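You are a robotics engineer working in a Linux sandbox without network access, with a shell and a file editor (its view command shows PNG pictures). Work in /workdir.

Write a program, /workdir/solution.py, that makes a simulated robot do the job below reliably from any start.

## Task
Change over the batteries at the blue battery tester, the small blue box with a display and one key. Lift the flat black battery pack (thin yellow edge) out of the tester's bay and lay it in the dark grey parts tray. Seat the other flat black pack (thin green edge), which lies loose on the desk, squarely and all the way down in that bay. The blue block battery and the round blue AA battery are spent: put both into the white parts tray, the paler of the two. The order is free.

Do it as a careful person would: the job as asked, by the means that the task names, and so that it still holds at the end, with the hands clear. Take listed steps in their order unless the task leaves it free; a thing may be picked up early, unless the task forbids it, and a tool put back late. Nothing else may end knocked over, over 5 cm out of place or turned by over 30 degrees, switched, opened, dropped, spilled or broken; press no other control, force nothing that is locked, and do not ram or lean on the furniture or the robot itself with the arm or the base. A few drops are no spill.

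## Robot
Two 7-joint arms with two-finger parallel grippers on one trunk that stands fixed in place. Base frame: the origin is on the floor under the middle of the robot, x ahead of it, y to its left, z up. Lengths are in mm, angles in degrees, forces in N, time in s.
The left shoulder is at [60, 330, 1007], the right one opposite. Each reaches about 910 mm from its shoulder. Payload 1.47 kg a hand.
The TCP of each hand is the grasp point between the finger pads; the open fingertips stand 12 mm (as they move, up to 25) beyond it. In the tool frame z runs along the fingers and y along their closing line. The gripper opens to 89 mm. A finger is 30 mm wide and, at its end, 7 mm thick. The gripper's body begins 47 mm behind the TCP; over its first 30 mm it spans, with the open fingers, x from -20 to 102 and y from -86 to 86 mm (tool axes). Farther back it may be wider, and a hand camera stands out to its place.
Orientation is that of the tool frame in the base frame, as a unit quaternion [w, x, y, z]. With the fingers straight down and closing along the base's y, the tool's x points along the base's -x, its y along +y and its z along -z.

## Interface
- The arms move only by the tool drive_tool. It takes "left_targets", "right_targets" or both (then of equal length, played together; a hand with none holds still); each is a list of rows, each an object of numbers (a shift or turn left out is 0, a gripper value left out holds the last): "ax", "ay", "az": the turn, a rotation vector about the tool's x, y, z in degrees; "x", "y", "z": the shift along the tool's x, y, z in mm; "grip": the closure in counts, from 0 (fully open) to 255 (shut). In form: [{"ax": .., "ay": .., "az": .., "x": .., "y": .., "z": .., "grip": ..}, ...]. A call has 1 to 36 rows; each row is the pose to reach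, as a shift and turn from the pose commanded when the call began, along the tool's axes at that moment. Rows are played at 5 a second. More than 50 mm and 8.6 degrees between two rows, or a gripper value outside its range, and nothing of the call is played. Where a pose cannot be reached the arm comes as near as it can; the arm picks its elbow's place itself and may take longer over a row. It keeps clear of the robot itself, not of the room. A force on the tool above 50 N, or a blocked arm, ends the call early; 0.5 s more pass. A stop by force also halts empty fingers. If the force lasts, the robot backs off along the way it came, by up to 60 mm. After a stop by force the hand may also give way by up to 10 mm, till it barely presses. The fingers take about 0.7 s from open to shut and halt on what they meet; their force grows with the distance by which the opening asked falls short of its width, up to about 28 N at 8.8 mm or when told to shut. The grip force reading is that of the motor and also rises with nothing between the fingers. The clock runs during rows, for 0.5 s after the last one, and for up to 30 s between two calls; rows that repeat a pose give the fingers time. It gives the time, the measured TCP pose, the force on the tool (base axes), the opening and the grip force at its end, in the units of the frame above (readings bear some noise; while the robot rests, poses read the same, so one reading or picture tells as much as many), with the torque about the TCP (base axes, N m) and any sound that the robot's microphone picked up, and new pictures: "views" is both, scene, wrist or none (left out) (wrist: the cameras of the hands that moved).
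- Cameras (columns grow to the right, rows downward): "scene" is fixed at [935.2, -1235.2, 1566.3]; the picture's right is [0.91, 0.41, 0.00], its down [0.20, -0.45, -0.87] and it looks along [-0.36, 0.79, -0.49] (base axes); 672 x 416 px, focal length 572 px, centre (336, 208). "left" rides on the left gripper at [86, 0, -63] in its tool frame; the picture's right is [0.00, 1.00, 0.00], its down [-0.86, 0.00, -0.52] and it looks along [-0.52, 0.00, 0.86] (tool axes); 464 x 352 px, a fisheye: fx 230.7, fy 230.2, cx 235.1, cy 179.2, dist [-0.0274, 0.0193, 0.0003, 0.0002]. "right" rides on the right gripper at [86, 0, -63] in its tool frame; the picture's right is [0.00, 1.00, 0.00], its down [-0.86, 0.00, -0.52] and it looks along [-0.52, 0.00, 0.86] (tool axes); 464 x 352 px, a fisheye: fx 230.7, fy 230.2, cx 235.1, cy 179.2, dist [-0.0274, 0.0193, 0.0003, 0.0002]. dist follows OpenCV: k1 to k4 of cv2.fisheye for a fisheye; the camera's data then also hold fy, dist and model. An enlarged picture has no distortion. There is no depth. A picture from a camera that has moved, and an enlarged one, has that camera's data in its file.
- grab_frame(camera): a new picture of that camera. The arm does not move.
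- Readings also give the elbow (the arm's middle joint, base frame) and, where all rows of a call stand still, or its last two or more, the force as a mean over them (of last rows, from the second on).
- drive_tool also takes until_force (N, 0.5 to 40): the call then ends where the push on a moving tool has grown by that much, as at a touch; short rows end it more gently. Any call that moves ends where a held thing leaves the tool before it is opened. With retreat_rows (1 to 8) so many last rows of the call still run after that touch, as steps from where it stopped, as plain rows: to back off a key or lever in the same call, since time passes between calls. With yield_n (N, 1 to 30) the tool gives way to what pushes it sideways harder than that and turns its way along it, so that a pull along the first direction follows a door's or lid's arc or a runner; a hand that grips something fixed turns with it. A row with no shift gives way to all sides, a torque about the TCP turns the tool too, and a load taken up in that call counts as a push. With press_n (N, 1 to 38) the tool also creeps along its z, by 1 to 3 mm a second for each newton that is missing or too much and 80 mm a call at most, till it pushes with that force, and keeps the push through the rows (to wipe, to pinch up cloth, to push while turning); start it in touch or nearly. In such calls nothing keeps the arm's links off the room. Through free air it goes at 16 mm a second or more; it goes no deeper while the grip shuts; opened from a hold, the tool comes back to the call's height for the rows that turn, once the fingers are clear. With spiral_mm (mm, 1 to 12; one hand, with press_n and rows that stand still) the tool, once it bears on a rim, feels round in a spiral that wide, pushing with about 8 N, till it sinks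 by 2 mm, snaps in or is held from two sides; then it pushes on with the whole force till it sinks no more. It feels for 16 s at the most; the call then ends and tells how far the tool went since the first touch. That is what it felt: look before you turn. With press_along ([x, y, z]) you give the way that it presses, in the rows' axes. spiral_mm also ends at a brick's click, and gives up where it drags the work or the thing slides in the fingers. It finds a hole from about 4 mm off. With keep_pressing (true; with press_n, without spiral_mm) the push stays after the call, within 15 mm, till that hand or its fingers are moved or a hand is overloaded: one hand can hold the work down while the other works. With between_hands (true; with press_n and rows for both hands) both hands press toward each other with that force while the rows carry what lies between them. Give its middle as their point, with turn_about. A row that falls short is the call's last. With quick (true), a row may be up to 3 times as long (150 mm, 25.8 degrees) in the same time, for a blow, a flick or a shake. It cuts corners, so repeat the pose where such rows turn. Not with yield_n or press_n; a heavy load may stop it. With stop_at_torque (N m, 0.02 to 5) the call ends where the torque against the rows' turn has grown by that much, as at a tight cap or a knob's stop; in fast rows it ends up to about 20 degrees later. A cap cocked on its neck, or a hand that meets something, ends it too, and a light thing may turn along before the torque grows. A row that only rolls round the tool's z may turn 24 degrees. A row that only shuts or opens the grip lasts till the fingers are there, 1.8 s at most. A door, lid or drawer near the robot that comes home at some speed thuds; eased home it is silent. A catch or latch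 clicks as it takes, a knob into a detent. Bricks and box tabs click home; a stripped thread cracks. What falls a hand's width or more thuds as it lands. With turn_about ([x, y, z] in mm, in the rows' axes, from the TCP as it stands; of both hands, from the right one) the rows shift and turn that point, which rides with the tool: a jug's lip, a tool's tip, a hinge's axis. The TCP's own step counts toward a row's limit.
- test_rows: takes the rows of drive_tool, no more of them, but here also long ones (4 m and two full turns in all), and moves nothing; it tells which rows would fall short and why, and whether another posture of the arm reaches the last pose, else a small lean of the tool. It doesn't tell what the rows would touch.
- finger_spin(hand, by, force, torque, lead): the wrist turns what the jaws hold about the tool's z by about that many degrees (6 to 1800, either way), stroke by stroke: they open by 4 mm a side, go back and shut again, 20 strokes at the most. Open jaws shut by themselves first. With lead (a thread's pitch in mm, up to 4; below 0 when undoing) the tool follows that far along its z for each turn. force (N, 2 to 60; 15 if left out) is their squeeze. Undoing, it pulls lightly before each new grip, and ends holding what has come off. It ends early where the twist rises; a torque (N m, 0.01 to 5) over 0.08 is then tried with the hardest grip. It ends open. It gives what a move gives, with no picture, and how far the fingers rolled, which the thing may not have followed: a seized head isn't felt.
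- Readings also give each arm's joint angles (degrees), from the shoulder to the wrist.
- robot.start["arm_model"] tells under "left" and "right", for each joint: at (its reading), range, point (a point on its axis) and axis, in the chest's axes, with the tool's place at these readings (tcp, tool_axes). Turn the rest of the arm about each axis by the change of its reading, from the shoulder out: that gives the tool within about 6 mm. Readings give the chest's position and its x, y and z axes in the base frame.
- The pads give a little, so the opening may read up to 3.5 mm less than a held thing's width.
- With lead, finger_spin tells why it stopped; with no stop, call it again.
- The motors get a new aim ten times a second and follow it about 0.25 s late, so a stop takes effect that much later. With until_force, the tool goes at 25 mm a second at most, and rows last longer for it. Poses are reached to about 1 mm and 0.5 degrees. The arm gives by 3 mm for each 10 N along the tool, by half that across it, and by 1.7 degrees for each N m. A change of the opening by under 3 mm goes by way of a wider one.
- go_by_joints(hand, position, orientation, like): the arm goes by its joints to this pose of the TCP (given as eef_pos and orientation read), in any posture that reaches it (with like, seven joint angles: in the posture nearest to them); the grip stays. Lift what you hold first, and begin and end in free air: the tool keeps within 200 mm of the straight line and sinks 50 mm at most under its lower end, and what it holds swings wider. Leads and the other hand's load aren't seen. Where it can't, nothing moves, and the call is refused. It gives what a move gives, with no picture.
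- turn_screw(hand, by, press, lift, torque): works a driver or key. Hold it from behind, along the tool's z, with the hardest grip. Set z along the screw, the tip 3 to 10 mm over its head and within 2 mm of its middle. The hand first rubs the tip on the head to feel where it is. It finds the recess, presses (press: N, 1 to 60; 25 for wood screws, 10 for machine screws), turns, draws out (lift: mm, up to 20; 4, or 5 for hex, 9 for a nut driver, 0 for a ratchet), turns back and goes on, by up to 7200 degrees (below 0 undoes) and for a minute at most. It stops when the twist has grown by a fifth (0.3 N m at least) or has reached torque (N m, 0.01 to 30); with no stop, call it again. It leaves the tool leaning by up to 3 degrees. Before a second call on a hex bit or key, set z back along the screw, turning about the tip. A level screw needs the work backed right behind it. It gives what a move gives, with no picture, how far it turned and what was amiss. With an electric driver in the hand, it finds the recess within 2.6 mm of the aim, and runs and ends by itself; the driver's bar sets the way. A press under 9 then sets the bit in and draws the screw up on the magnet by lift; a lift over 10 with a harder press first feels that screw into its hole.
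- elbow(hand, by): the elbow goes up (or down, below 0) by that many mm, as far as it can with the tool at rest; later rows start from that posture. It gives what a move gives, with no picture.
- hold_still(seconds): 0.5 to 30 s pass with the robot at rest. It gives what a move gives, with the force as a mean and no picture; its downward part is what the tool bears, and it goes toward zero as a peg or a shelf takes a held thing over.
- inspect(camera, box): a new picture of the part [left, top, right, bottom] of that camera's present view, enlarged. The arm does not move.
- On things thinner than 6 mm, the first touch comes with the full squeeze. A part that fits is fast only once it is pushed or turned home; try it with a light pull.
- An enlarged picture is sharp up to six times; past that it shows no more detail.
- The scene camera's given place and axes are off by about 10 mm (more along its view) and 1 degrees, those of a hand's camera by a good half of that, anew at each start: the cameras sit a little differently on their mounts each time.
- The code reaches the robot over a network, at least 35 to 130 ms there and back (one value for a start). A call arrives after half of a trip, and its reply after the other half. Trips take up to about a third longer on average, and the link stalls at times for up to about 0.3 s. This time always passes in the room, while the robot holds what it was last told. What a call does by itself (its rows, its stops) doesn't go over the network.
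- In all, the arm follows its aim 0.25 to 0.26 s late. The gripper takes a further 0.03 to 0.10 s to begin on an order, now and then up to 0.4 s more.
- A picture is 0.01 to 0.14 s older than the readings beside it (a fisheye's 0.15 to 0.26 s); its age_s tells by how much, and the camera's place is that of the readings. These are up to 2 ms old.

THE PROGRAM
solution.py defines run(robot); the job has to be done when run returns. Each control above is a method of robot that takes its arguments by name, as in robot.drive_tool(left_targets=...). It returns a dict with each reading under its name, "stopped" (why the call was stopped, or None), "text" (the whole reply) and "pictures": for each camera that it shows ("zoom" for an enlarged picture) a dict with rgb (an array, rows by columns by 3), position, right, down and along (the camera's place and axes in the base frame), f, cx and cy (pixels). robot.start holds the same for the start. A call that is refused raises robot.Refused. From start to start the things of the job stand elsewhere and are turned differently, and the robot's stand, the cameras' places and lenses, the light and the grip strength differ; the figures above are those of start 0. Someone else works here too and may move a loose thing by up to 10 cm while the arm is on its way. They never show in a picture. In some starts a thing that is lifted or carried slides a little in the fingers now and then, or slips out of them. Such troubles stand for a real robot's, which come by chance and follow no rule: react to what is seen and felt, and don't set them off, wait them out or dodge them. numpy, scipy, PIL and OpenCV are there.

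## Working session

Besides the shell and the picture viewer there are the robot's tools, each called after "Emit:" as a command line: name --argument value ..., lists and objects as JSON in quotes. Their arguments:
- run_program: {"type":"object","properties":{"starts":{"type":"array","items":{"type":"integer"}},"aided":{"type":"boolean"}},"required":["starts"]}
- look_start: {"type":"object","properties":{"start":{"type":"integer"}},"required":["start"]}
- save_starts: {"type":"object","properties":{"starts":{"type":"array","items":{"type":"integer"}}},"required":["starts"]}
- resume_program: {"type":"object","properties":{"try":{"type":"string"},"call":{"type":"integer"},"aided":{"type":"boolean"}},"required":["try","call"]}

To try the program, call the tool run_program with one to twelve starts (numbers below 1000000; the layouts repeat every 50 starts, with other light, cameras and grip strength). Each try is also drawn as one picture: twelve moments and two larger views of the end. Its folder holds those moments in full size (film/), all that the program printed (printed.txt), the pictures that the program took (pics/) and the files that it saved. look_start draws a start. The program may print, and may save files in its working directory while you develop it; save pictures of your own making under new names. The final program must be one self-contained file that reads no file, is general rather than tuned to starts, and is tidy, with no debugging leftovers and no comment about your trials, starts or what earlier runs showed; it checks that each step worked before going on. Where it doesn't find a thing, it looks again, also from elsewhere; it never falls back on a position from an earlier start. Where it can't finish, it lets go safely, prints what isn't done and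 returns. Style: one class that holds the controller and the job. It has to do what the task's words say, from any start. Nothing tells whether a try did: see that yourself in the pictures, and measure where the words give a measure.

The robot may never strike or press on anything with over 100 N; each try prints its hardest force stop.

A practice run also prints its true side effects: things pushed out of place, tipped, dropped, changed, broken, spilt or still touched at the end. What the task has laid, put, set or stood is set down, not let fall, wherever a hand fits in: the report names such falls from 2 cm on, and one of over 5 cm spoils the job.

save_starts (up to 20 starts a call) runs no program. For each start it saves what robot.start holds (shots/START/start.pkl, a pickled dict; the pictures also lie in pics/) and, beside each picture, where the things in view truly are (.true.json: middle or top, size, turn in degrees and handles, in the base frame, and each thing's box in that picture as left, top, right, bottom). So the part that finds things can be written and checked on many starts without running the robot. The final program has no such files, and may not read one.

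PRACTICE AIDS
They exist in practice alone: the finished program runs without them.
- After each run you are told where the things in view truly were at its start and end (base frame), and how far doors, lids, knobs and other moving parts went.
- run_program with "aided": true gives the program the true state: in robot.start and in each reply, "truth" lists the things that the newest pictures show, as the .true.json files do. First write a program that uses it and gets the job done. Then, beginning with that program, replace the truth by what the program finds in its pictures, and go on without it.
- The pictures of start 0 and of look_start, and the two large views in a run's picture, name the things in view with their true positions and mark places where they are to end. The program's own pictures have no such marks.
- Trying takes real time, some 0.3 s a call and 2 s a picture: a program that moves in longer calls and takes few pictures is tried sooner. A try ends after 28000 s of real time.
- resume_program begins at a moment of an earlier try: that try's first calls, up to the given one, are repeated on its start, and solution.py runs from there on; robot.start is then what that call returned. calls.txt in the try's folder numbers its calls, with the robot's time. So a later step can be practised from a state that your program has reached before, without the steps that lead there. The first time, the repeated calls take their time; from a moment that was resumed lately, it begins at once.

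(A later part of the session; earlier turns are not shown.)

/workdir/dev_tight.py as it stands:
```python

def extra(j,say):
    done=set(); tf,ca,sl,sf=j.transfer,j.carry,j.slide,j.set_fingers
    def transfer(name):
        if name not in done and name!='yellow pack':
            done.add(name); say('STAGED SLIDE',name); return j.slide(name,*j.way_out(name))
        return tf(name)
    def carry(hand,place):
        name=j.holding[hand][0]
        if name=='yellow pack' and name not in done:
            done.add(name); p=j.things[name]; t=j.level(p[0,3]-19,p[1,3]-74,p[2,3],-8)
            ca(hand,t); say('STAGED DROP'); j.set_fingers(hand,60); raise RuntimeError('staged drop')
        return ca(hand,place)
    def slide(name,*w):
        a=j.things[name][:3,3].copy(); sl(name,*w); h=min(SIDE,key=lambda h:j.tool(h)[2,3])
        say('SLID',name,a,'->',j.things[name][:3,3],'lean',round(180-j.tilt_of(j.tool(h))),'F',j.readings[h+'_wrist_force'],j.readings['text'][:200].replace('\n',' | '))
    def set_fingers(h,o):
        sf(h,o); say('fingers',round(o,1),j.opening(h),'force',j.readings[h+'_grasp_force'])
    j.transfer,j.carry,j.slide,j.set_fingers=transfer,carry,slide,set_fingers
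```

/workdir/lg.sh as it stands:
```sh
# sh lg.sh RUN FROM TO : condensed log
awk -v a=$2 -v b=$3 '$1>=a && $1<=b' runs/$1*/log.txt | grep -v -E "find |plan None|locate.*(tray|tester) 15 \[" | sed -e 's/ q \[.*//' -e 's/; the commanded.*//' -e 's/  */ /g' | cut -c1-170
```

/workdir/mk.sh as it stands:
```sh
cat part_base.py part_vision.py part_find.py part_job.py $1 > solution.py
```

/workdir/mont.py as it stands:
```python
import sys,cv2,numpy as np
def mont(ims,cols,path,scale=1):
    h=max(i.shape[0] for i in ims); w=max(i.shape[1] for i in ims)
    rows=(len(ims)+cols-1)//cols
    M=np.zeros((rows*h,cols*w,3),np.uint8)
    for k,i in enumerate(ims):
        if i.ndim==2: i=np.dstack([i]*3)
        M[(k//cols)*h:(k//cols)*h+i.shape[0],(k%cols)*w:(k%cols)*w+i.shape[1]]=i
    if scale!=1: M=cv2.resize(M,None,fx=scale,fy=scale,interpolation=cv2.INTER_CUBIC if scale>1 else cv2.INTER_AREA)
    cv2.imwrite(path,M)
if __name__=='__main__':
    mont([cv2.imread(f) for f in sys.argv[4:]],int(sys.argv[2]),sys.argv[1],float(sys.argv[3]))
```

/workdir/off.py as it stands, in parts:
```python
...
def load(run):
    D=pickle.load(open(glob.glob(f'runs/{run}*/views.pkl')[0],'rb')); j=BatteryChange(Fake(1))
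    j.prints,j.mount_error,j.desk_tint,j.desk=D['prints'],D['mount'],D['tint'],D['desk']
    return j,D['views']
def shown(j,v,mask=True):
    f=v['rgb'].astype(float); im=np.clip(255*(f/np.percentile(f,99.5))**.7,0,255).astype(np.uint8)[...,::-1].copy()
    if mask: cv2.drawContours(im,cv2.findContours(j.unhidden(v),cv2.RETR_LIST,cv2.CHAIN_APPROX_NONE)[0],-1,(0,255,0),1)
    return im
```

```bash
cd /workdir; cp final_033.py solution.py; for d in runs/038_*; do echo $d; grep -E "KEY|plan |raised|pick y" $d/log.txt | sed -e 's/ q \[.*//' -e 's/  */ /g' | cut -c1-170; done
```

```text
runs/038_start624
 72 94.4 plan right turn 0 lean 27 -> [ 690.9 -386. 758.1] yaw -59.2 tilt 0.0 
 76 99.6 pick yellow pack
 81 114.0 pick yellow pack w 52.4 top 771.1 depth 3.0 F [-0.8, -0.7, 3.1]
 86 120.5 KEY shut after drop [-0.0] tip z 777.9 F [1.1, 0.1, -0.3] [([795.0, -98.0, 772.0], [768.0, 776.0])]
 86 120.5 -> transfer raised RuntimeError('staged')
 88 122.4 KEY fingers 8 [-0.0] tip z 777.5 F [0.2, 0.2, -0.3] [([795.0, -98.0, 772.0], [768.0, 776.0])]
 98 131.7 plan right turn 90 lean 39 -> [ 690.9 -386. 758.1] yaw -25.2 tilt 0.0 
102 137.7 pick yellow pack
106 148.9 KEY lower [-0.0] tip z 771.4 F [0.3, 0.3, -0.5] [([795.0, -98.0, 772.0], [768.0, 776.0])]
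109 151.7 KEY fingers 21 [-0.0] tip z 771.6 F [-0.3, 0.6, 0.8] [([794.0, -98.0, 772.0], [768.0, 776.0])]
109 151.7 pick yellow pack w 34.6 top 776.0 depth 4.3 F [-0.3, 0.6, 0.8]
116 164.4 KEY lower [-0.0] tip z 754.6 F [0.3, -0.1, 0.2] [([691.0, -385.0, 755.0], [751.0, 759.0])]
118 166.3 KEY fingers 43 [-0.0] tip z 755.2 F [0.7, -0.1, 0.3] [([691.0, -385.0, 755.0], [751.0, 758.0])]
runs/038_start630
 72 90.2 plan right turn 0 lean 15 -> [ 547.7 -434.4 758.2] yaw 142.1 tilt 0.0 
 76 95.0 pick yellow pack
 81 108.8 pick yellow pack w 52.3 top 771.1 depth 2.8 F [0.2, -0.3, 1.8]
 86 115.2 KEY shut after drop [-0.0] tip z 778.9 F [-0.2, -0.8, -0.2] [([744.0, -158.0, 772.0], [768.0, 777.0])]
 86 115.2 -> transfer raised RuntimeError('staged')
 88 116.9 KEY fingers 8 [-0.0] tip z 778.4 F [0.4, 0.6, -0.2] [([744.0, -158.0, 772.0], [768.0, 777.0])]
 98 126.5 plan right turn 0 lean 3 -> [ 547.6 -434.3 758.2] yaw -37.7 tilt 0.0 
102 131.5 pick yellow pack
106 142.0 KEY lower [-0.0] tip z 771.5 F [-0.8, -0.1, 0.6] [([744.0, -158.0, 772.0], [768.0, 777.0])]
109 144.7 KEY fingers 39 [-0.0] tip z 771.2 F [-0.4, -0.7, 0.6] [([744.0, -158.0, 772.0], [768.0, 777.0])]
109 144.7 pick yellow pack w 52.6 top 776.2 depth 4.9 F [-0.4, -0.7, 0.6]
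116 157.1 KEY lower [-0.0] tip z 754.3 F [0.3, 0.0, 0.0] [([548.0, -435.0, 756.0], [751.0, 760.0])]
118 158.9 KEY fingers 61 [-0.0] tip z 755.9 F [0.7, 0.3, 0.5] [([548.0, -435.0, 755.0], [751.0, 758.0])]
runs/038_start646
 72 89.5 plan right turn 0 lean 33 -> [ 677.6 -400.1 758.1] yaw -65.9 tilt 0.0 
 76 94.3 pick yellow pack
 81 107.9 pick yellow pack w 52.5 top 771.1 depth 2.7 F [1.4, -0.1, 2.0]
 86 114.0 KEY shut after drop [-0.0] tip z 778.7 F [-1.0, 0.6, 0.1] [([793.0, -52.0, 772.0], [768.0, 777.0])]
 86 114.0 -> transfer raised RuntimeError('staged')
 88 115.8 KEY fingers 8 [-0.0] tip z 778.2 F [0.2, -0.2, -0.5] [([793.0, -52.0, 772.0], [768.0, 777.0])]
 98 124.1 plan right turn 90 lean 42 -> [ 677.8 -400.4 758.1] yaw -22.0 tilt 0.0 
102 129.1 pick yellow pack
106 140.2 KEY lower [-0.0] tip z 770.5 F [0.0, 0.3, 0.1] [([793.0, -52.0, 772.0], [768.0, 777.0])]
109 143.1 KEY fingers 21 [-0.0] tip z 771.8 F [-0.4, -0.3, 1.0] [([792.0, -52.0, 772.0], [768.0, 777.0])]
109 143.1 pick yellow pack w 35.0 top 775.8 depth 4.0 F [-0.4, -0.3, 1.0]
116 156.2 KEY lower [-0.0] tip z 755.5 F [-0.8, -0.5, -0.1] [([678.0, -400.0, 756.0], [751.0, 760.0])]
118 158.2 KEY fingers 43 [-0.0] tip z 756.2 F [-0.5, 0.2, 0.7] [([678.0, -400.0, 755.0], [751.0, 758.0])]
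```

```bash
cd /workdir; cat dev_drop.py; sh mk.sh "dev_log.py dev_resume.py"; python3 -c "import ast;ast.parse(open('solution.py').read())"
```

```text
def extra(j,say):
    rng=np.random.default_rng(int(abs(j.robot.start['left_eef_pos'][0])*100)); done=set()
    def drop_at(hand,name,target):
        j.move(hand,j.aloft(name,target)@np.linalg.inv(j.holding[hand][1]))
        say('STAGED DROP',name,j.held(hand)[:3,3]); j.set_fingers(hand,j.holding[hand][2]+6)
        raise RuntimeError('staged drop')
    lt,se=j.lay_in_tray,j.seat
    def lay_in_tray(hand,place):
        name=j.holding[hand][0]
        if name in done: return lt(hand,place)
        done.add(name); tray=j.things[GOAL[name]]; a=j.things[name][:2,3]; b=place[:2,3]; want=rng.uniform(-14,8)
        pts=np.array([[*(b+(a-b)*s),0] for s in np.linspace(0,1,300)]); p=pts[np.argmax(j.outside(tray,SIZE[GOAL[name]],pts)>want)]
        drop_at(hand,name,j.level(p[0],p[1],place[2,3],j.yaw_of(place)+rng.uniform(-15,15)))
    def seat(hand):
        name=j.holding[hand][0]
        if name in done: return se(hand)
        done.add(name); place=j.held(hand); a=j.things[name][:2,3]; b=place[:2,3]
        p=b+(a-b)/np.linalg.norm(a-b)*rng.choice([rng.uniform(3,20),rng.uniform(50,75)])
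        drop_at(hand,name,j.level(p[0],p[1],place[2,3],j.yaw_of(place)+rng.uniform(-10,10)))
    j.lay_in_tray,j.seat=lay_in_tray,seat
```

Emit:
resume_program --try "033_start646" --call 112 --aided true

```text
start 646: the program ran to its end; ended at 606 s after 335 calls; force stops 0; side effects: none; picture: runs/039_start646/film.png
truly, at the start (base frame, mm): yellow-edged battery pack middle [832.0, -50.0, 767.0], turned -90.0 degrees; grey parts tray top [679.0, -400.0, 751.0], turned -134.0 degrees; green-edged battery pack middle [664.0, -240.0, 753.0], turned -62.0 degrees; battery tester bay top [832.0, -50.0, 764.0], turned -90.0 degrees; block battery middle [716.0, 250.0, 759.0], turned -90.0 degrees; white parts tray top [646.0, 361.0, 751.0], turned -47.0 degrees; aa battery middle [749.0, 139.0, 757.0], turned 86.0 degrees; parts tray middle [646.0, 361.0, 758.0], turned -47.0 degrees; parts tray middle [679.0, -400.0, 758.0], turned -134.0 degrees; thumb stick middle [826.0, 276.0, 781.0], turned to 0.0 degrees (shut 0.0, open 20.0); pair of tweezers middle [832.0, 101.0, 755.0], turned -134.0 degrees
truly, at the end (base frame, mm): yellow-edged battery pack middle [679.0, -400.0, 755.0], turned -123.0 degrees; grey parts tray top [679.0, -400.0, 751.0], turned -134.0 degrees; green-edged battery pack middle [832.0, -49.0, 767.0], turned -90.0 degrees; battery tester bay top [832.0, -48.0, 764.0], turned -90.0 degrees; block battery middle [658.0, 345.0, 760.0], turned -47.0 degrees; white parts tray top [646.0, 361.0, 751.0], turned -47.0 degrees; aa battery middle [631.0, 378.0, 759.0], turned 43.0 degrees; parts tray middle [646.0, 361.0, 758.0], turned -47.0 degrees; parts tray middle [679.0, -400.0, 758.0], turned -134.0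 degrees
truly, parts that move: thumb stick turns from 0 (shut) to 20 (open) degrees: 0 at the start, 0 to 0 on the way, 0 at the end; ribbon loop turns from 0 (shut) to 50 (open) degrees: -0 at the start, -0 to -0 on the way, -0 at the end; flex contact pad turns from 0 (shut) to 50 (open) degrees: 2.1 at the start, 1.7 to 2.2 on the way, 2.2 at the end; flex tail turns from 0 (shut) to 50 (open) degrees: -0 at the start, -0 to -0 on the way, -0 at the end; flex cable turns from 0 (shut) to 50 (open) degrees: -0 at the start, -0.1 to -0 on the way, -0.1 at the end; swivel cap turns from 0 (shut) to 360 (open) degrees: -0 at the start, -0 to -0 on the way, -0 at the end; test key slides from 0 (shut) to 2 (open) mm: -0 at the start, -0 to -0 on the way, -0 at the end; tweezer leg turns from 0 (shut) to 4 (open) degrees: -0 at the start, -0 to -0 on the way, -0 at the end
AA battery: the fingers met something beside it
yellow pack: stopped in row 12 (right hand): the held thing left the tool; the commanded pose is now the measured one
Done: all four batteries are seen in their places.
```

```bash
cd /workdir; cp final_033.py solution.py; sh lg.sh 039 75 200 | grep -v -E "locate.*(tray|block|pack|tester)|is_home" | cut -c1-150 | head -50
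```

```text
 80 229.7 locate #27 l AA battery 15 [822.6 198.7 764.1] yaw 84.9 tilt 0.0 true [822.0, 199.0, 757.0] yaw 84.0 tilt 168 z [749.0, 766.0] 
 81 229.7 locate #28 l AA battery 20 [821.7 198.8 764.1] yaw 85.2 tilt 0.0 true [822.0, 199.0, 757.0] yaw 84.0 tilt 168 z [749.0, 766.0] 
 81 229.7 transfer AA battery
 81 229.7 detour AA battery
 84 233.8 plan left turn -90 lean 21 -> [730.9 219.4 764.1] yaw 140.0 tilt 0.0 
 84 233.8 plan left turn 180 lean 0 -> [630.1 377. 765.1] yaw -136.8 tilt 0.0 
 84 233.8 detour left turn -90 lean 21 -> [730.9 219.4 764.1] yaw 140.0 tilt 0.0 
 88 239.6 locate #30 l AA battery 15 [821.1 198.7 764.1] yaw 87.1 tilt 0.0 true [822.0, 199.0, 757.0] yaw 84.0 tilt 168 z [749.0, 766.0] 
 88 239.6 pick AA battery
 91 247.8 lower 41.8 touched True F [-0.1, -0.9, 0.1] z 790.9 
 91 247.8 -> pick raised RuntimeError('the fingers met something beside it')
 91 247.8 -> transfer raised RuntimeError('the fingers met something beside it')
 91 247.8 recover
100 256.4 locate #33 l AA battery 15 [822.6 199.1 764.1] yaw 84.3 tilt 0.0 true [822.0, 199.0, 757.0] yaw 84.0 tilt 168 z [749.0, 766.0] 
101 256.4 locate #34 l AA battery 20 [821.7 199. 764.1] yaw 85.3 tilt 0.0 true [822.0, 199.0, 757.0] yaw 84.0 tilt 168 z [749.0, 766.0] 
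101 256.4 transfer AA battery
101 256.4 detour AA battery
104 261.6 plan left turn -90 lean 18 -> [710.8 199.5 764.1] yaw 140.0 tilt 0.0 
104 261.6 plan left turn 180 lean 0 -> [630. 377.1 765.1] yaw -136.8 tilt 0.0 
104 261.6 detour left turn -90 lean 18 -> [710.8 199.5 764.1] yaw 140.0 tilt 0.0 [2.2s]
109 266.6 locate #37 l AA battery 15 [821.1 198.8 764.1] yaw 87.0 tilt 0.0 true [822.0, 199.0, 757.0] yaw 84.0 tilt 168 z [749.0, 766.0] 
113 282.4 lower 63.8 touched True F [0.7, 0.4, 0.6] z 789.2 
123 296.2 locate #40 l AA battery 15 NO 
123 296.2 locate #40 l AA battery 120 [804.2 197.3 764.1] yaw 82.6 tilt 0.0 true [804.0, 197.0, 757.0] yaw 84.0 tilt 13 z [748.0, 766.0] 
124 296.2 locate #41 l AA battery 20 [803.7 197. 764.1] yaw 84.6 tilt 0.0 true [804.0, 197.0, 757.0] yaw 84.0 tilt 13 z [748.0, 766.0] 
124 296.2 transfer AA battery
124 296.2 detour AA battery
127 300.8 plan left turn -90 lean 15 -> [721.9 198.5 764.1] yaw 20.0 tilt 0.0 
127 300.8 plan left turn 0 lean 0 -> [629.8 376.9 765.1] yaw 43.2 tilt 0.0 
127 300.8 detour left turn -90 lean 15 -> [721.9 198.5 764.1] yaw 20.0 tilt 0.0 [2.4s]
131 306.9 locate #43 l AA battery 15 [803.4 197.4 764.1] yaw 84.8 tilt 0.0 true [804.0, 197.0, 757.0] yaw 84.0 tilt 13 z [748.0, 766.0] 
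131 306.9 pick AA battery
134 317.9 lower 42.0 touched True F [-0.4, -0.7, -0.7] z 774.7 
136 320.6 pick AA battery w 50.1 top 764.1 depth 12.8 F [0.2, -0.1, -0.5]
138 325.7 carry w 50.1
140 334.4 lower 40.2 touched True F [0.2, 0.2, -0.3] z 777.5 held [722. 199. 764.4] yaw 19.9 tilt 0.2 
151 346.0 locate #46 l AA battery 15 [721.6 199.1 764.1] yaw 19.9 tilt 0.0 true [722.0, 200.0, 757.0] yaw 20.0 tilt 13 z [748.0, 766.0] 
152 346.0 locate #47 l AA battery 20 [721.6 199.1 764.1] yaw 20.6 tilt 0.0 true [722.0, 200.0, 757.0] yaw 20.0 tilt 13 z [748.0, 766.0] 
152 346.0 transfer AA battery
152 346.0 plan left turn 0 lean 0 -> [630.1 377.1 765.1] yaw 43.1 tilt 0.0 [1.5s]
156 351.6 locate #48 l AA battery 15 [717.6 197.9 764.1] yaw 19.8 tilt 0.0 true [722.0, 200.0, 757.0] yaw 20.0 tilt 13 z [748.0, 766.0] 
156 351.6 pick AA battery
159 362.1 lower 41.1 touched False F [0.8, -0.8, 0.8] z 775.2 
161 365.1 pick AA battery w 14.4 top 764.1 depth 12.8 F [0.4, -0.2, 0.3]
163 370.0 carry w 14.4
167 380.2 lower 39.3 touched True F [0.7, -0.2, -0.4] z 777.6 held [630.8 377. 765.3] yaw 43.2 tilt 0.1 
175 388.3 locate #51 l AA battery 60 [629.7 376.4 764.1] yaw 43.6 tilt 0.0 true [631.0, 378.0, 759.0] yaw 43.0 tilt 13 z [750.0, 767.0] 
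178 390.8 locate #52 l AA battery 15 [630.1 376.6 764.1] yaw 43.8 tilt 0.0 true [631.0, 378.0, 759.0] yaw 43.0 tilt 13 z [750.0, 767.0] 
179 390.8 locate #53 l AA battery 20 [636.6 383.1 764.1] yaw -137.1 tilt 0.0 true [631.0, 378.0, 759.0] yaw 43.0 tilt 13 z [750.0, 767.0] 
179 390.8 bring_home yellow pack
```

```bash
cd /workdir; sh mk.sh "dev_log.py dev_drop.py"; python3 -c "import ast;ast.parse(open('solution.py').read())"
```

```text
(no output)
```

Emit:
run_program --starts '[141,207,224,245,253]' --aided true

```text
start 141: the program ran to its end; ended at 613 s after 426 calls; force stops 0; side effects: none; picture: runs/040_start141/film.png
truly, at the start (base frame, mm): yellow-edged battery pack middle [732.0, -150.0, 767.0], turned -90.0 degrees; grey parts tray top [548.0, -164.0, 751.0], turned -8.0 degrees; green-edged battery pack middle [450.0, -258.0, 753.0], turned 117.0 degrees; battery tester bay top [732.0, -150.0, 764.0], turned -90.0 degrees; block battery middle [616.0, 150.0, 759.0], turned -90.0 degrees; white parts tray top [458.0, 12.0, 751.0], turned -179.0 degrees; aa battery middle [635.0, -43.0, 757.0], turned -17.0 degrees; parts tray middle [548.0, -164.0, 758.0], turned -8.0 degrees; parts tray middle [458.0, 12.0, 758.0], turned -179.0 degrees; red circuit board middle [715.0, -370.0, 753.0], turned -90.0 degrees; test key middle [695.0, -174.0, 768.0], slid to -0.0 (shut 0.0, open 2.0); antistatic brush middle [698.0, -474.0, 758.0], turned -82.0 degrees; battery tester middle [720.0, -150.0, 759.0], turned -90.0 degrees
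truly, at the end (base frame, mm): yellow-edged battery pack middle [549.0, -166.0, 755.0], turned -7.0 degrees; grey parts tray top [548.0, -166.0, 751.0], turned -8.0 degrees; green-edged battery pack middle [733.0, -151.0, 767.0], turned -90.0 degrees; battery tester bay top [732.0, -151.0, 764.0], turned -90.0 degrees; block battery middle [491.0, 18.0, 760.0], turned 174.0 degrees; white parts tray top [459.0, 12.0, 751.0], turned -179.0 degrees; aa battery middle [438.0, 11.0, 759.0], turned 91.0 degrees; antistatic brush middle [698.0, -474.0, 758.0], turned -82.0 degrees; cordless soldering iron middle [728.0, 617.0, 762.0], turned -90.0 degrees
truly, parts that move: test key slides from 0 (shut) to 2 (open) mm: -0 at the start, -0 to -0 on the way, -0 at the end; tweezer leg turns from 0 (shut) to 4 (open) degrees: -0 at the start, -0 to -0 on the way, -0 at the end; swivel cap turns from 0 (shut) to 360 (open) degrees: -0 at the start, -0 to -0 on the way, -0 at the end; thumb stick turns from 0 (shut) to 20 (open) degrees: 0 at the start, 0 to 0 on the way, 0 at the end; ribbon cable turns from 0 (shut) to 50 (open) degrees: 0.1 at the start, 0.1 to 0.1 on the way, 0.1 at the end; ribbon loop turns from 0 (shut) to 50 (open) degrees: -0 at the start, -0 to -0 on the way, -0 at the end; thumb stick turns from 0 (shut) to 20 (open) degrees: 0 at the start, 0 to 0 on the way, 0 at the end; flex contact pad turns from 0 (shut) to 50 (open) degrees: 2.1 at the start, 2.1 to 2.1 on the way, 2.1 at the end
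block battery: staged drop
AA battery: staged drop
AA battery: the fingers have missed it
yellow pack: staged drop
green pack: staged drop
Done: all four batteries are seen in their places.

start 207: the program ran to its end; ended at 555 s after 379 calls; force stops 0; side effects: none; picture: runs/040_start207/film.png
truly, at the start (base frame, mm): yellow-edged battery pack middle [782.0, -100.0, 767.0], turned -90.0 degrees; grey parts tray top [542.0, -336.0, 751.0], turned 140.0 degrees; green-edged battery pack middle [588.0, 27.0, 753.0], turned -85.0 degrees; battery tester bay top [782.0, -100.0, 764.0], turned -90.0 degrees; block battery middle [666.0, 200.0, 759.0], turned -90.0 degrees; white parts tray top [587.0, 316.0, 751.0], turned -151.0 degrees; aa battery middle [695.0, 75.0, 757.0], turned 143.0 degrees; parts tray middle [542.0, -336.0, 758.0], turned 140.0 degrees; parts tray middle [587.0, 316.0, 758.0], turned -151.0 degrees; test key middle [745.0, -124.0, 768.0], slid to -0.0 (shut 0.0, open 2.0); red circuit board middle [765.0, -320.0, 753.0], turned -90.0 degrees; battery tester middle [770.0, -100.0, 759.0], turned -90.0 degrees; antistatic brush middle [748.0, -424.0, 758.0], turned -82.0 degrees
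truly, at the end (base frame, mm): yellow-edged battery pack middle [559.0, -330.0, 755.0], turned 135.0 degrees; grey parts tray top [542.0, -336.0, 751.0], turned 140.0 degrees; green-edged battery pack middle [784.0, -99.0, 767.0], turned -90.0 degrees; battery tester bay top [783.0, -99.0, 764.0], turned -90.0 degrees; block battery middle [608.0, 320.0, 760.0], turned -151.0 degrees; white parts tray top [586.0, 317.0, 751.0], turned -151.0 degrees; aa battery middle [566.0, 305.0, 759.0], turned -61.0 degrees; parts tray middle [542.0, -336.0, 758.0], turned 140.0 degrees; parts tray middle [586.0, 317.0, 758.0], turned -151.0 degrees
truly, parts that move: test key slides from 0 (shut) to 2 (open) mm: -0 at the start, -0 to -0 on the way, -0 at the end; tweezer leg turns from 0 (shut) to 4 (open) degrees: -0 at the start, -0 to -0 on the way, -0 at the end; swivel cap turns from 0 (shut) to 360 (open) degrees: -0 at the start, -0 to -0 on the way, -0 at the end; flex contact pad turns from 0 (shut) to 50 (open) degrees: 2.1 at the start, 1.5 to 2.1 on the way, 2 at the end; thumb stick turns from 0 (shut) to 20 (open) degrees: 0 at the start, 0 to 0 on the way, 0 at the end; ribbon loop turns from 0 (shut) to 50 (open) degrees: -0 at the start, -0 to -0 on the way, -0 at the end; thumb stick turns from 0 (shut) to 20 (open) degrees: 0 at the start, 0 to 0 on the way, 0 at the end; thumb stick turns from 0 (shut) to 20 (open) degrees: 0 at the start, 0 to 0 on the way, 0 at the end
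block battery: staged drop
AA battery: staged drop
AA battery: the fingers have missed it
yellow pack: staged drop
green pack: staged drop
Done: all four batteries are seen in their places.

start 224: the program ran to its end; ended at 537 s after 377 calls; force stops 0; side effects: none; picture: runs/040_start224/film.png
truly, at the start (base frame, mm): yellow-edged battery pack middle [832.0, -100.0, 767.0], turned -90.0 degrees; grey parts tray top [692.0, -385.0, 751.0], turned -137.0 degrees; green-edged battery pack middle [613.0, -112.0, 753.0], turned 4.0 degrees; battery tester bay top [832.0, -100.0, 764.0], turned -90.0 degrees; block battery middle [716.0, 200.0, 759.0], turned -90.0 degrees; white parts tray top [711.0, 350.0, 751.0], turned -10.0 degrees; aa battery middle [720.0, -12.0, 757.0], turned -54.0 degrees; parts tray middle [711.0, 350.0, 758.0], turned -10.0 degrees; parts tray middle [692.0, -385.0, 758.0], turned -137.0 degrees
truly, at the end (base frame, mm): yellow-edged battery pack middle [693.0, -384.0, 755.0], turned -137.0 degrees; grey parts tray top [692.0, -385.0, 751.0], turned -138.0 degrees; green-edged battery pack middle [832.0, -100.0, 767.0], turned -90.0 degrees; battery tester bay top [833.0, -101.0, 764.0], turned -90.0 degrees; block battery middle [729.0, 341.0, 760.0], turned -11.0 degrees; white parts tray top [711.0, 350.0, 751.0], turned -9.0 degrees; aa battery middle [689.0, 355.0, 759.0], turned -99.0 degrees; parts tray middle [692.0, -385.0, 758.0], turned -138.0 degrees
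truly, parts that move: test key slides from 0 (shut) to 2 (open) mm: -0 at the start, -0 to -0 on the way, -0 at the end; tweezer leg turns from 0 (shut) to 4 (open) degrees: -0 at the start, -0 to -0 on the way, -0 at the end; swivel cap turns from 0 (shut) to 360 (open) degrees: -0 at the start, -0 to -0 on the way, -0 at the end; thumb stick turns from 0 (shut) to 20 (open) degrees: 0 at the start, 0 to 0 on the way, 0 at the end; top pedestal drawer slides from 0 (shut) to 455 (open) mm: 0 at the start, 0 to 0 on the way, 0 at the end; thumb stick turns from 0 (shut) to 20 (open) degrees: 0 at the start, 0 to 0 on the way, 0 at the end; flex contact pad turns from 0 (shut) to 50 (open) degrees: 2.1 at the start, 2.1 to 2.1 on the way, 2.1 at the end; thumb stick turns from 0 (shut) to 20 (open) degrees: 0 at the start, 0 to 0 on the way, 0 at the end
block battery: staged drop
AA battery: staged drop
yellow pack: stopped in row 7 (right hand): the held thing left the tool; the commanded pose is now the measured one
yellow pack: staged drop
green pack: staged drop
Done: all four batteries are seen in their places.

start 245: the program ran to its end; ended at 854 s after 637 calls; force stops 0; side effects: none; picture: runs/040_start245/film.png
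truly, at the start (base frame, mm): yellow-edged battery pack middle [782.0, -100.0, 767.0], turned -90.0 degrees; grey parts tray top [505.0, -384.0, 751.0], turned -35.0 degrees; green-edged battery pack middle [542.0, -190.0, 753.0], turned -101.0 degrees; battery tester bay top [782.0, -100.0, 764.0], turned -90.0 degrees; block battery middle [666.0, 200.0, 759.0], turned -90.0 degrees; white parts tray top [580.0, 332.0, 751.0], turned 29.0 degrees; aa battery middle [706.0, -32.0, 757.0], turned -178.0 degrees; parts tray middle [505.0, -384.0, 758.0], turned -35.0 degrees; parts tray middle [580.0, 332.0, 758.0], turned 29.0 degrees; thumb stick middle [776.0, 226.0, 781.0], turned to 0.0 degrees (shut 0.0, open 20.0); pair of tweezers middle [782.0, 51.0, 755.0], turned -134.0 degrees; test key middle [745.0, -124.0, 768.0], slid to -0.0 (shut 0.0, open 2.0); tweezer leg middle [778.0, 38.0, 755.0], turned to -0.0 degrees (shut 0.0, open 4.0)
truly, at the end (base frame, mm): yellow-edged battery pack middle [516.0, -371.0, 755.0], turned 146.0 degrees; grey parts tray top [505.0, -384.0, 751.0], turned -35.0 degrees; green-edged battery pack middle [782.0, -102.0, 767.0], turned -89.0 degrees; battery tester bay top [782.0, -102.0, 764.0], turned -89.0 degrees; block battery middle [600.0, 336.0, 760.0], turned -150.0 degrees; white parts tray top [580.0, 332.0, 751.0], turned 29.0 degrees; aa battery middle [582.0, 255.0, 775.0], turned -86.0 degrees; parts tray middle [505.0, -384.0, 758.0], turned -35.0 degrees; parts tray middle [580.0, 332.0, 758.0], turned 29.0 degrees
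truly, parts that move: thumb stick turns from 0 (shut) to 20 (open) degrees: 0 at the start, 0 to 0 on the way, 0 at the end; test key slides from 0 (shut) to 2 (open) mm: -0 at the start, -0 to -0 on the way, -0 at the end; tweezer leg turns from 0 (shut) to 4 (open) degrees: -0 at the start, -0 to -0 on the way, -0 at the end; swivel cap turns from 0 (shut) to 360 (open) degrees: -0 at the start, -0 to -0 on the way, -0 at the end; flex contact pad turns from 0 (shut) to 50 (open) degrees: 2.1 at the start, 2.1 to 2.1 on the way, 2.1 at the end; thumb stick turns from 0 (shut) to 20 (open) degrees: 0 at the start, 0 to 0 on the way, 0 at the end; ribbon loop turns from 0 (shut) to 50 (open) degrees: -0 at the start, -0 to -0 on the way, -0 at the end; thumb stick turns from 0 (shut) to 20 (open) degrees: 0 at the start, 0 to 0 on the way, 0 at the end
block battery: staged drop
AA battery: the AA battery is not seen where it was
AA battery: staged drop
AA battery: no grip takes it to its place
AA battery: no grip takes it to its place
AA battery: no grip takes it to its place
AA battery: no grip takes it to its place
yellow pack: stopped in row 4 (right hand): the held thing left the tool; the commanded pose is now the measured one
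yellow pack: staged drop
green pack: it is not between the fingers
green pack: stopped in row 4 (right hand): the held thing left the tool; the commanded pose is now the measured one
AA battery: no grip takes it to its place
AA battery: no grip takes it to its place
AA battery: no grip takes it to its place
AA battery: no grip takes it to its place
AA battery: no grip takes it to its place
AA battery: no grip takes it to its place
AA battery: no grip takes it to its place
AA battery: no grip takes it to its place
AA battery: no grip takes it to its place
AA battery: no grip takes it to its place
AA battery: no grip takes it to its place
AA battery: no grip takes it to its place
Not done: the AA battery is not seen in the white tray.

start 253: the program ran to its end; ended at 410 s after 305 calls; force stops 0; side effects: none; picture: runs/040_start253/film.png
truly, at the start (base frame, mm): yellow-edged battery pack middle [782.0, -100.0, 767.0], turned -90.0 degrees; grey parts tray top [513.0, -361.0, 751.0], turned -91.0 degrees; green-edged battery pack middle [630.0, -20.0, 753.0], turned -18.0 degrees; battery tester bay top [782.0, -100.0, 764.0], turned -90.0 degrees; block battery middle [666.0, 200.0, 759.0], turned -90.0 degrees; white parts tray top [528.0, 206.0, 751.0], turned 0.0 degrees; aa battery middle [654.0, 68.0, 757.0], turned 169.0 degrees; parts tray middle [513.0, -361.0, 758.0], turned -91.0 degrees; parts tray middle [528.0, 206.0, 758.0], turned 0.0 degrees; test key middle [745.0, -124.0, 768.0], slid to -0.0 (shut 0.0, open 2.0); battery tester middle [770.0, -100.0, 759.0], turned -90.0 degrees
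truly, at the end (base frame, mm): yellow-edged battery pack middle [514.0, -360.0, 755.0], turned 90.0 degrees; grey parts tray top [513.0, -361.0, 751.0], turned -91.0 degrees; green-edged battery pack middle [782.0, -100.0, 767.0], turned -90.0 degrees; battery tester bay top [782.0, -100.0, 764.0], turned -90.0 degrees; block battery middle [559.0, 212.0, 760.0], turned -154.0 degrees; white parts tray top [529.0, 206.0, 751.0], turned 1.0 degrees; aa battery middle [534.0, 193.0, 759.0], turned 119.0 degrees; parts tray middle [513.0, -361.0, 758.0], turned -91.0 degrees; parts tray middle [529.0, 206.0, 758.0], turned 1.0 degrees
truly, parts that move: test key slides from 0 (shut) to 2 (open) mm: -0 at the start, -0 to -0 on the way, -0 at the end; tweezer leg turns from 0 (shut) to 4 (open) degrees: -0 at the start, -0 to -0 on the way, -0 at the end; swivel cap turns from 0 (shut) to 360 (open) degrees: -0 at the start, -0 to -0 on the way, -0 at the end; heat key slides from 0 (shut) to 2 (open) mm: -0 at the start, -0 to -0 on the way, -0 at the end; thumb stick turns from 0 (shut) to 20 (open) degrees: 0 at the start, 0 to 0 on the way, 0 at the end; ribbon cable turns from 0 (shut) to 50 (open) degrees: 0.1 at the start, 0.1 to 0.1 on the way, 0.1 at the end; ribbon loop turns from 0 (shut) to 50 (open) degrees: -0 at the start, -0 to -0 on the way, -0 at the end; flex contact pad turns from 0 (shut) to 50 (open) degrees: 2.1 at the start, 2.1 to 2.1 on the way, 2.1 at the end
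block battery: staged drop
AA battery: staged drop
yellow pack: staged drop
green pack: staged drop
green pack: the fingers have missed it
Done: all four batteries are seen in their places.
```

```bash
cd /workdir; cp final_033.py solution.py
```

```text
(no output)
```

```bash
cd /workdir; grep -n -E "STAGED DROP AA" runs/040_start245/log.txt; n=$(grep -E "STAGED DROP AA" runs/040_start245/log.txt | awk '{print $1}'); sh lg.sh 040_start245 $((n-3)) $((n+40)) | grep -v -E "locate.*(block|pack|tester)|is_home" | cut -c1-170 | head -40
python3 - <<'EOF'
import sys; sys.path.insert(0,'/workdir')
from off import *
j,V=load('040_start245')
ks=[i for i,v in enumerate(V) if v['truth'].get('aa battery',{}).get('centre',[0,0,0])[2]>772 and not v['holding']]
print(ks[:10], V[ks[0]]['truth']['aa battery'])
ims=[]
for k in ks[:8]:
    im=cv2.resize(shown(j,V[k],False),(390,390)); cv2.putText(im,str(k),(5,20),0,.7,(0,255,255),2); ims.append(im)
cv2.imwrite('v/a.png',np.vstack([np.hstack(ims[:4]),np.hstack(ims[4:])]))
EOF
```

```text
85:161  237.3     STAGED DROP AA battery [570.4 274.9 799.1]
158 229.9 pick AA battery w 14.0 top 764.4 depth 12.6 F [-0.3, -0.2, -0.1]
160 236.1 carry w 14.0
161 237.3 STAGED DROP AA battery [570.4 274.9 799.1]
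162 239.3 -> transfer raised RuntimeError('staged drop')
162 239.3 recover
168 246.9 locate #46 l AA battery 15 NO 
169 246.9 locate #47 l white tray 20 [578.7 332.1 766.1] yaw 28.8 tilt 0.0 true [580.0, 332.0, 751.0] yaw 29.0 tilt None z None 
173 253.3 locate #48 r AA battery 15 NO 
173 253.3 locate #48 r AA battery 120 NO 
176 257.9 locate #49 r AA battery 15 NO 
176 257.9 locate #49 r AA battery 120 NO 
180 264.9 locate #50 l AA battery 15 NO 
180 264.9 locate #50 l AA battery 120 NO 
[46, 47, 48, 49, 50, 51, 52, 53, 54, 55] {'name': 'aa battery', 'centre': [582.0, 255.0, 775.0], 'size': [50.0, 14.0, 15.0], 'yaw': -86.0, 'tilt': 90, 'foot_top_z': [750.0, 800.0]}
```

View /workdir/v/a.png

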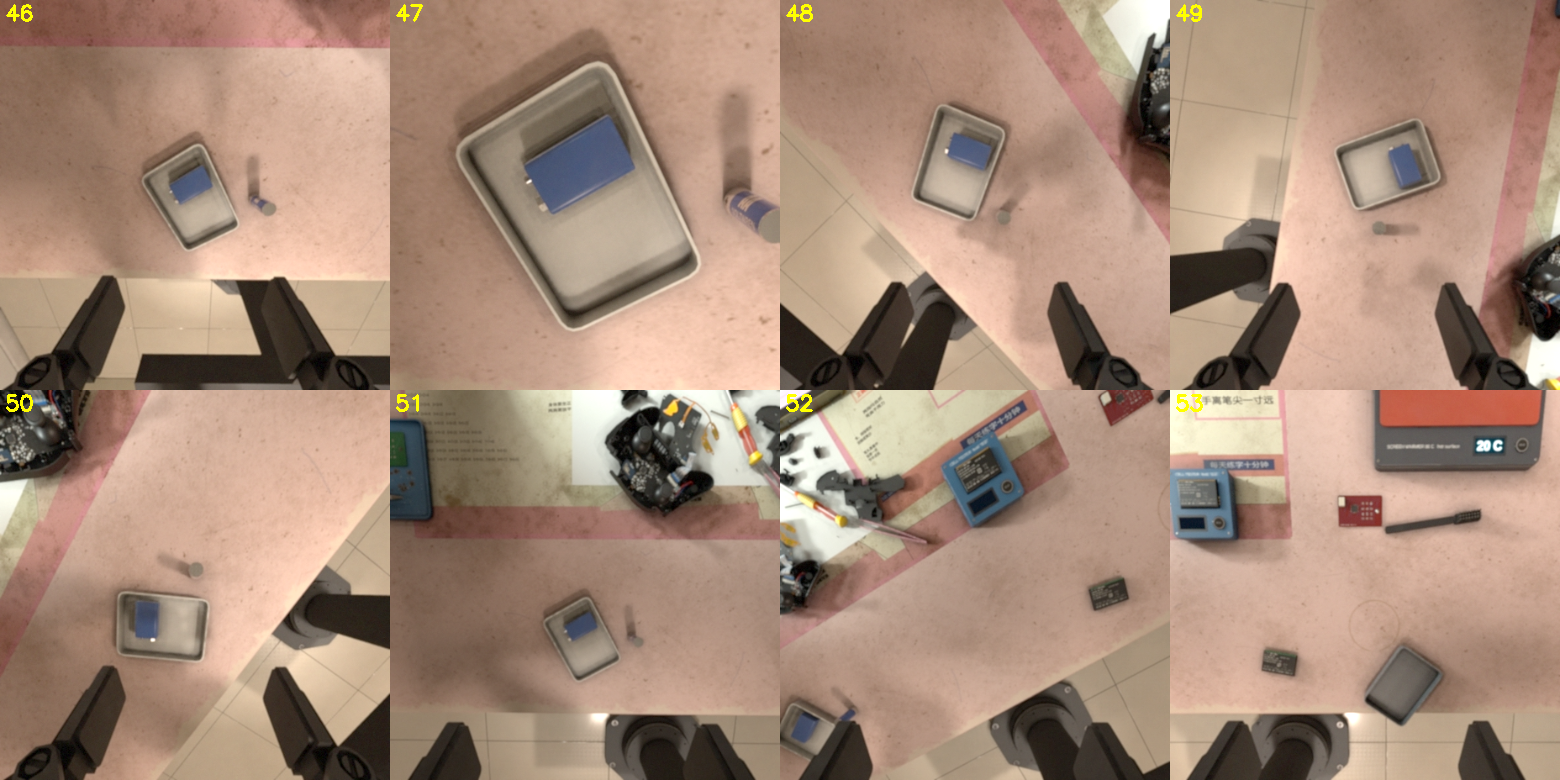

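```bash
cd /workdir; sh lg.sh 040_start245 180 260 | grep -v -E "locate.*(block|pack|tester|tray)|is_home" | cut -c1-170 | head -30
python3 - <<'EOF'
import sys,re; sys.path.insert(0,'/workdir')
from off import *
j,V=load('040_start245')
ks=[int(re.search(r'#(\d+)',l).group(1)) for l in open('runs/040_start245/log.txt') if 'AA battery' in l and 'locate' in l and 'NO' not in l and int(l.split()[0])>165]
ks=list(dict.fromkeys(ks))[:4]; print(ks)
ims=[]
for k in ks:
    im=cv2.resize(shown(j,V[k],False),(390,390)); cv2.putText(im,str(k),(5,20),0,.7,(0,255,255),2); ims.append(im)
cv2.imwrite('v/a.png',np.hstack(ims))
EOF
```

```text
180 264.9 locate #50 l AA battery 15 NO 
180 264.9 locate #50 l AA battery 120 NO 
220 317.1 locate #62 l AA battery 15 [928.8 660.8 764.4] yaw -16.3 tilt 0.0 true [582.0, 255.0, 775.0] yaw -86.0 tilt 90 z [750.0, 800.0] 
221 317.1 locate #63 l AA battery 20 [929.4 661.6 764.4] yaw -21.4 tilt 0.0 true [582.0, 255.0, 775.0] yaw -86.0 tilt 90 z [750.0, 800.0] 
221 317.1 transfer AA battery
221 317.1 detour AA battery
221 317.1 detour None 
224 322.1 -> transfer raised RuntimeError('no grip takes it to its place')
224 322.1 recover
231 330.0 locate #67 l AA battery 15 [938.3 658. 764.4] yaw 164.8 tilt 0.0 true [582.0, 255.0, 775.0] yaw -86.0 tilt 90 z [750.0, 800.0] 
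232 330.0 locate #68 l AA battery 20 [929.4 661.4 764.4] yaw -21.4 tilt 0.0 true [582.0, 255.0, 775.0] yaw -86.0 tilt 90 z [750.0, 800.0] 
232 330.0 transfer AA battery
232 330.0 detour AA battery
232 330.0 detour None 
235 335.0 -> transfer raised RuntimeError('no grip takes it to its place')
235 335.0 recover
242 342.8 locate #72 l AA battery 15 [929.1 660.6 764.4] yaw -17.3 tilt 0.0 true [582.0, 255.0, 775.0] yaw -86.0 tilt 90 z [750.0, 800.0] 
243 342.8 locate #73 l AA battery 20 [938. 659.1 764.4] yaw 165.6 tilt 0.0 true [582.0, 255.0, 775.0] yaw -86.0 tilt 90 z [750.0, 800.0] 
243 342.8 transfer AA battery
243 342.8 detour AA battery
243 342.8 detour None 
246 347.8 -> transfer raised RuntimeError('no grip takes it to its place')
246 347.8 recover
253 355.6 locate #77 l AA battery 15 [928.7 660.9 764.4] yaw -17.3 tilt 0.0 true [582.0, 255.0, 775.0] yaw -86.0 tilt 90 z [750.0, 800.0] 
254 355.6 locate #78 l AA battery 20 [938.2 658.2 764.4] yaw 162.9 tilt 0.0 true [582.0, 255.0, 775.0] yaw -86.0 tilt 90 z [750.0, 800.0] 
254 355.6 transfer AA battery
254 355.6 detour AA battery
254 355.6 detour None 
257 360.6 -> transfer raised RuntimeError('no grip takes it to its place')
257 360.6 recover
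[62, 63, 67, 68]
```

View /workdir/v/a.png

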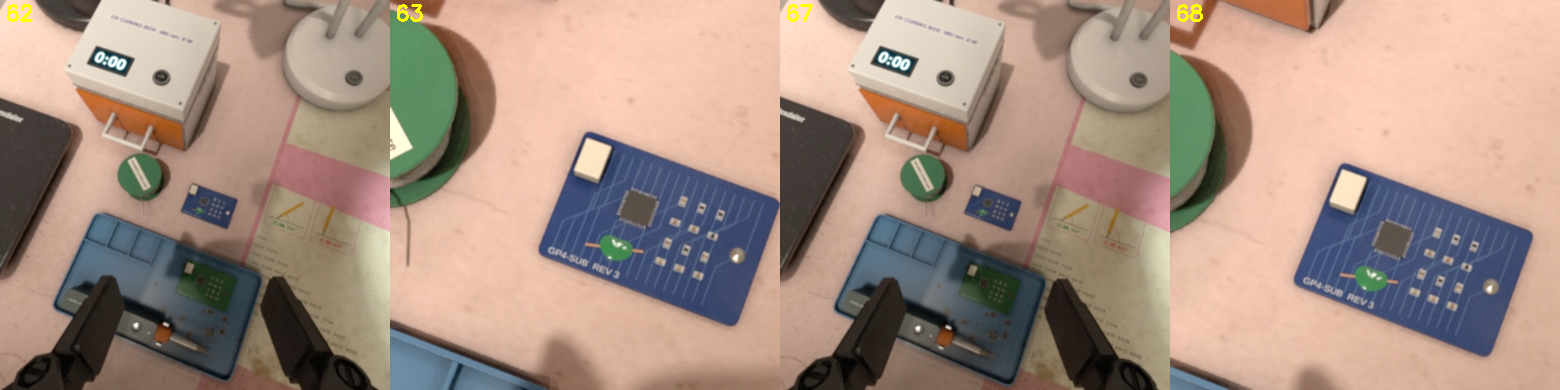

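```bash
cd /workdir; for d in 141 207 253; do echo == $d; grep -v -E "find |plan None" runs/040_start$d/log.txt | grep -E -B7 -A9 "have missed it'\)" | grep -v -E "locate.*(tray|tester)|is_home|recover" | sed -e 's/ q \[.*//' -e 's/  */ /g' | cut -c1-165 | head -14; done; sh mk.sh "dev_log.py dev_tight.py"; python3 -c "import ast;ast.parse(open('solution.py').read())"
```

```text
== 141
150 205.6 locate #44 r AA battery 20 [688.7 -19. 764.5] yaw 89.9 tilt 0.0 true [688.0, -18.0, 757.0] yaw 90.0 tilt 90 z [750.0, 764.0] 
150 205.6 transfer AA battery
150 205.6 plan right turn 0 lean 0 -> [436.2 10. 765.5] yaw 91.0 tilt 0.0 [1.8s]
154 212.9 locate #45 r AA battery 15 [689.3 -22.5 764.5] yaw 90.8 tilt 0.0 true [688.0, -18.0, 757.0] yaw 90.0 tilt 90 z [750.0, 764.0] 
154 212.9 pick AA battery
157 222.0 lower 41.6 touched True F [0.4, -0.1, 0.0] z 784.8 
159 224.8 -> pick raised RuntimeError('the fingers have missed it')
159 224.8 -> transfer raised RuntimeError('the fingers have missed it')
167 233.9 locate #47 r block battery 60 [491.4 13.8 767.7] yaw -96.1 tilt 0.0 true [491.0, 18.0, 760.0] yaw 174.0 tilt 90 z [751.0, 769.0] 
170 237.7 locate #48 r AA battery 15 [682.1 -18.8 764.5] yaw 90.5 tilt 0.0 true [681.0, -18.0, 757.0] yaw 91.0 tilt 169 z [749.0, 766.0] 
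171 237.7 locate #49 r AA battery 20 [682.1 -19.5 764.5] yaw 90.9 tilt 0.0 true [681.0, -18.0, 757.0] yaw 91.0 tilt 169 z [749.0, 766.0] 
171 237.7 transfer AA battery
171 237.7 plan right turn 0 lean 0 -> [436.6 9.7 765.5] yaw 91.3 tilt 0.0 [1.8s]
== 207
178 255.8 locate #50 l AA battery 20 [745.3 189.7 764.6] yaw 71.5 tilt 0.0 true [745.0, 189.0, 757.0] yaw 71.0 tilt 166 z [749.0, 766.0] 
178 255.8 transfer AA battery
178 255.8 plan left turn 0 lean 0 -> [566.3 305.2 765.6] yaw -60.6 tilt 0.0 
182 262.9 locate #51 l AA battery 15 [744.1 185.3 764.6] yaw 70.5 tilt 0.0 true [745.0, 189.0, 757.0] yaw 71.0 tilt 166 z [749.0, 766.0] 
182 262.9 pick AA battery
185 271.3 lower 41.0 touched True F [0.3, 0.7, 0.1] z 791.0 
187 274.1 -> pick raised RuntimeError('the fingers have missed it')
187 274.1 -> transfer raised RuntimeError('the fingers have missed it')
194 282.4 locate #53 l block battery 60 [609.4 318.5 767.8] yaw -61.4 tilt 0.0 true [608.0, 320.0, 760.0] yaw -151.0 tilt 90 z [751.0, 769.0] 
197 285.6 locate #54 l AA battery 15 [739.6 192. 764.6] yaw 71.5 tilt 0.0 true [739.0, 191.0, 757.0] yaw 71.0 tilt 144 z [747.0, 767.0] 
198 285.6 locate #55 l AA battery 20 [738.9 191.7 764.6] yaw 71.5 tilt 0.0 true [739.0, 191.0, 757.0] yaw 71.0 tilt 144 z [747.0, 767.0] 
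198 285.6 transfer AA battery
198 285.6 plan left turn 0 lean 0 -> [566.1 305.1 765.6] yaw -60.6 tilt 0.0 
== 253
217 301.8 detour green pack
220 305.4 plan right turn 0 lean 3 -> [671.9 -76.7 757.2] yaw 60.0 tilt 0.0 
220 305.4 plan right turn 0 lean 18 -> [781.7 -99.1 771.1] yaw -0.0 tilt 0.0 
220 305.4 detour right turn 0 lean 3 -> [671.9 -76.7 757.2] yaw 60.0 tilt 0.0 
224 310.1 locate #64 r green pack 15 NO 
224 310.1 pick green pack
227 321.0 lower 42.0 touched False F [0.5, -1.1, 0.2] z 773.4 
229 323.7 -> pick raised RuntimeError('the fingers have missed it')
229 323.7 -> transfer raised RuntimeError('the fingers have missed it')
236 331.6 locate #65 r green pack 15 NO 
240 334.9 locate #67 r green pack 15 NO 
240 334.9 locate #67 r green pack 120 [614.9 -48.7 755.4] yaw -0.2 tilt 0.0 true [615.0, -50.0, 753.0] yaw -90.0 tilt 0 z [750.0, 757.0] 
243 338.1 locate #68 r green pack 20 [615.7 -49.3 757.1] yaw -0.3 tilt 0.0 true [615.0, -50.0, 753.0] yaw -90.0 tilt 0 z [750.0, 757.0] 
```

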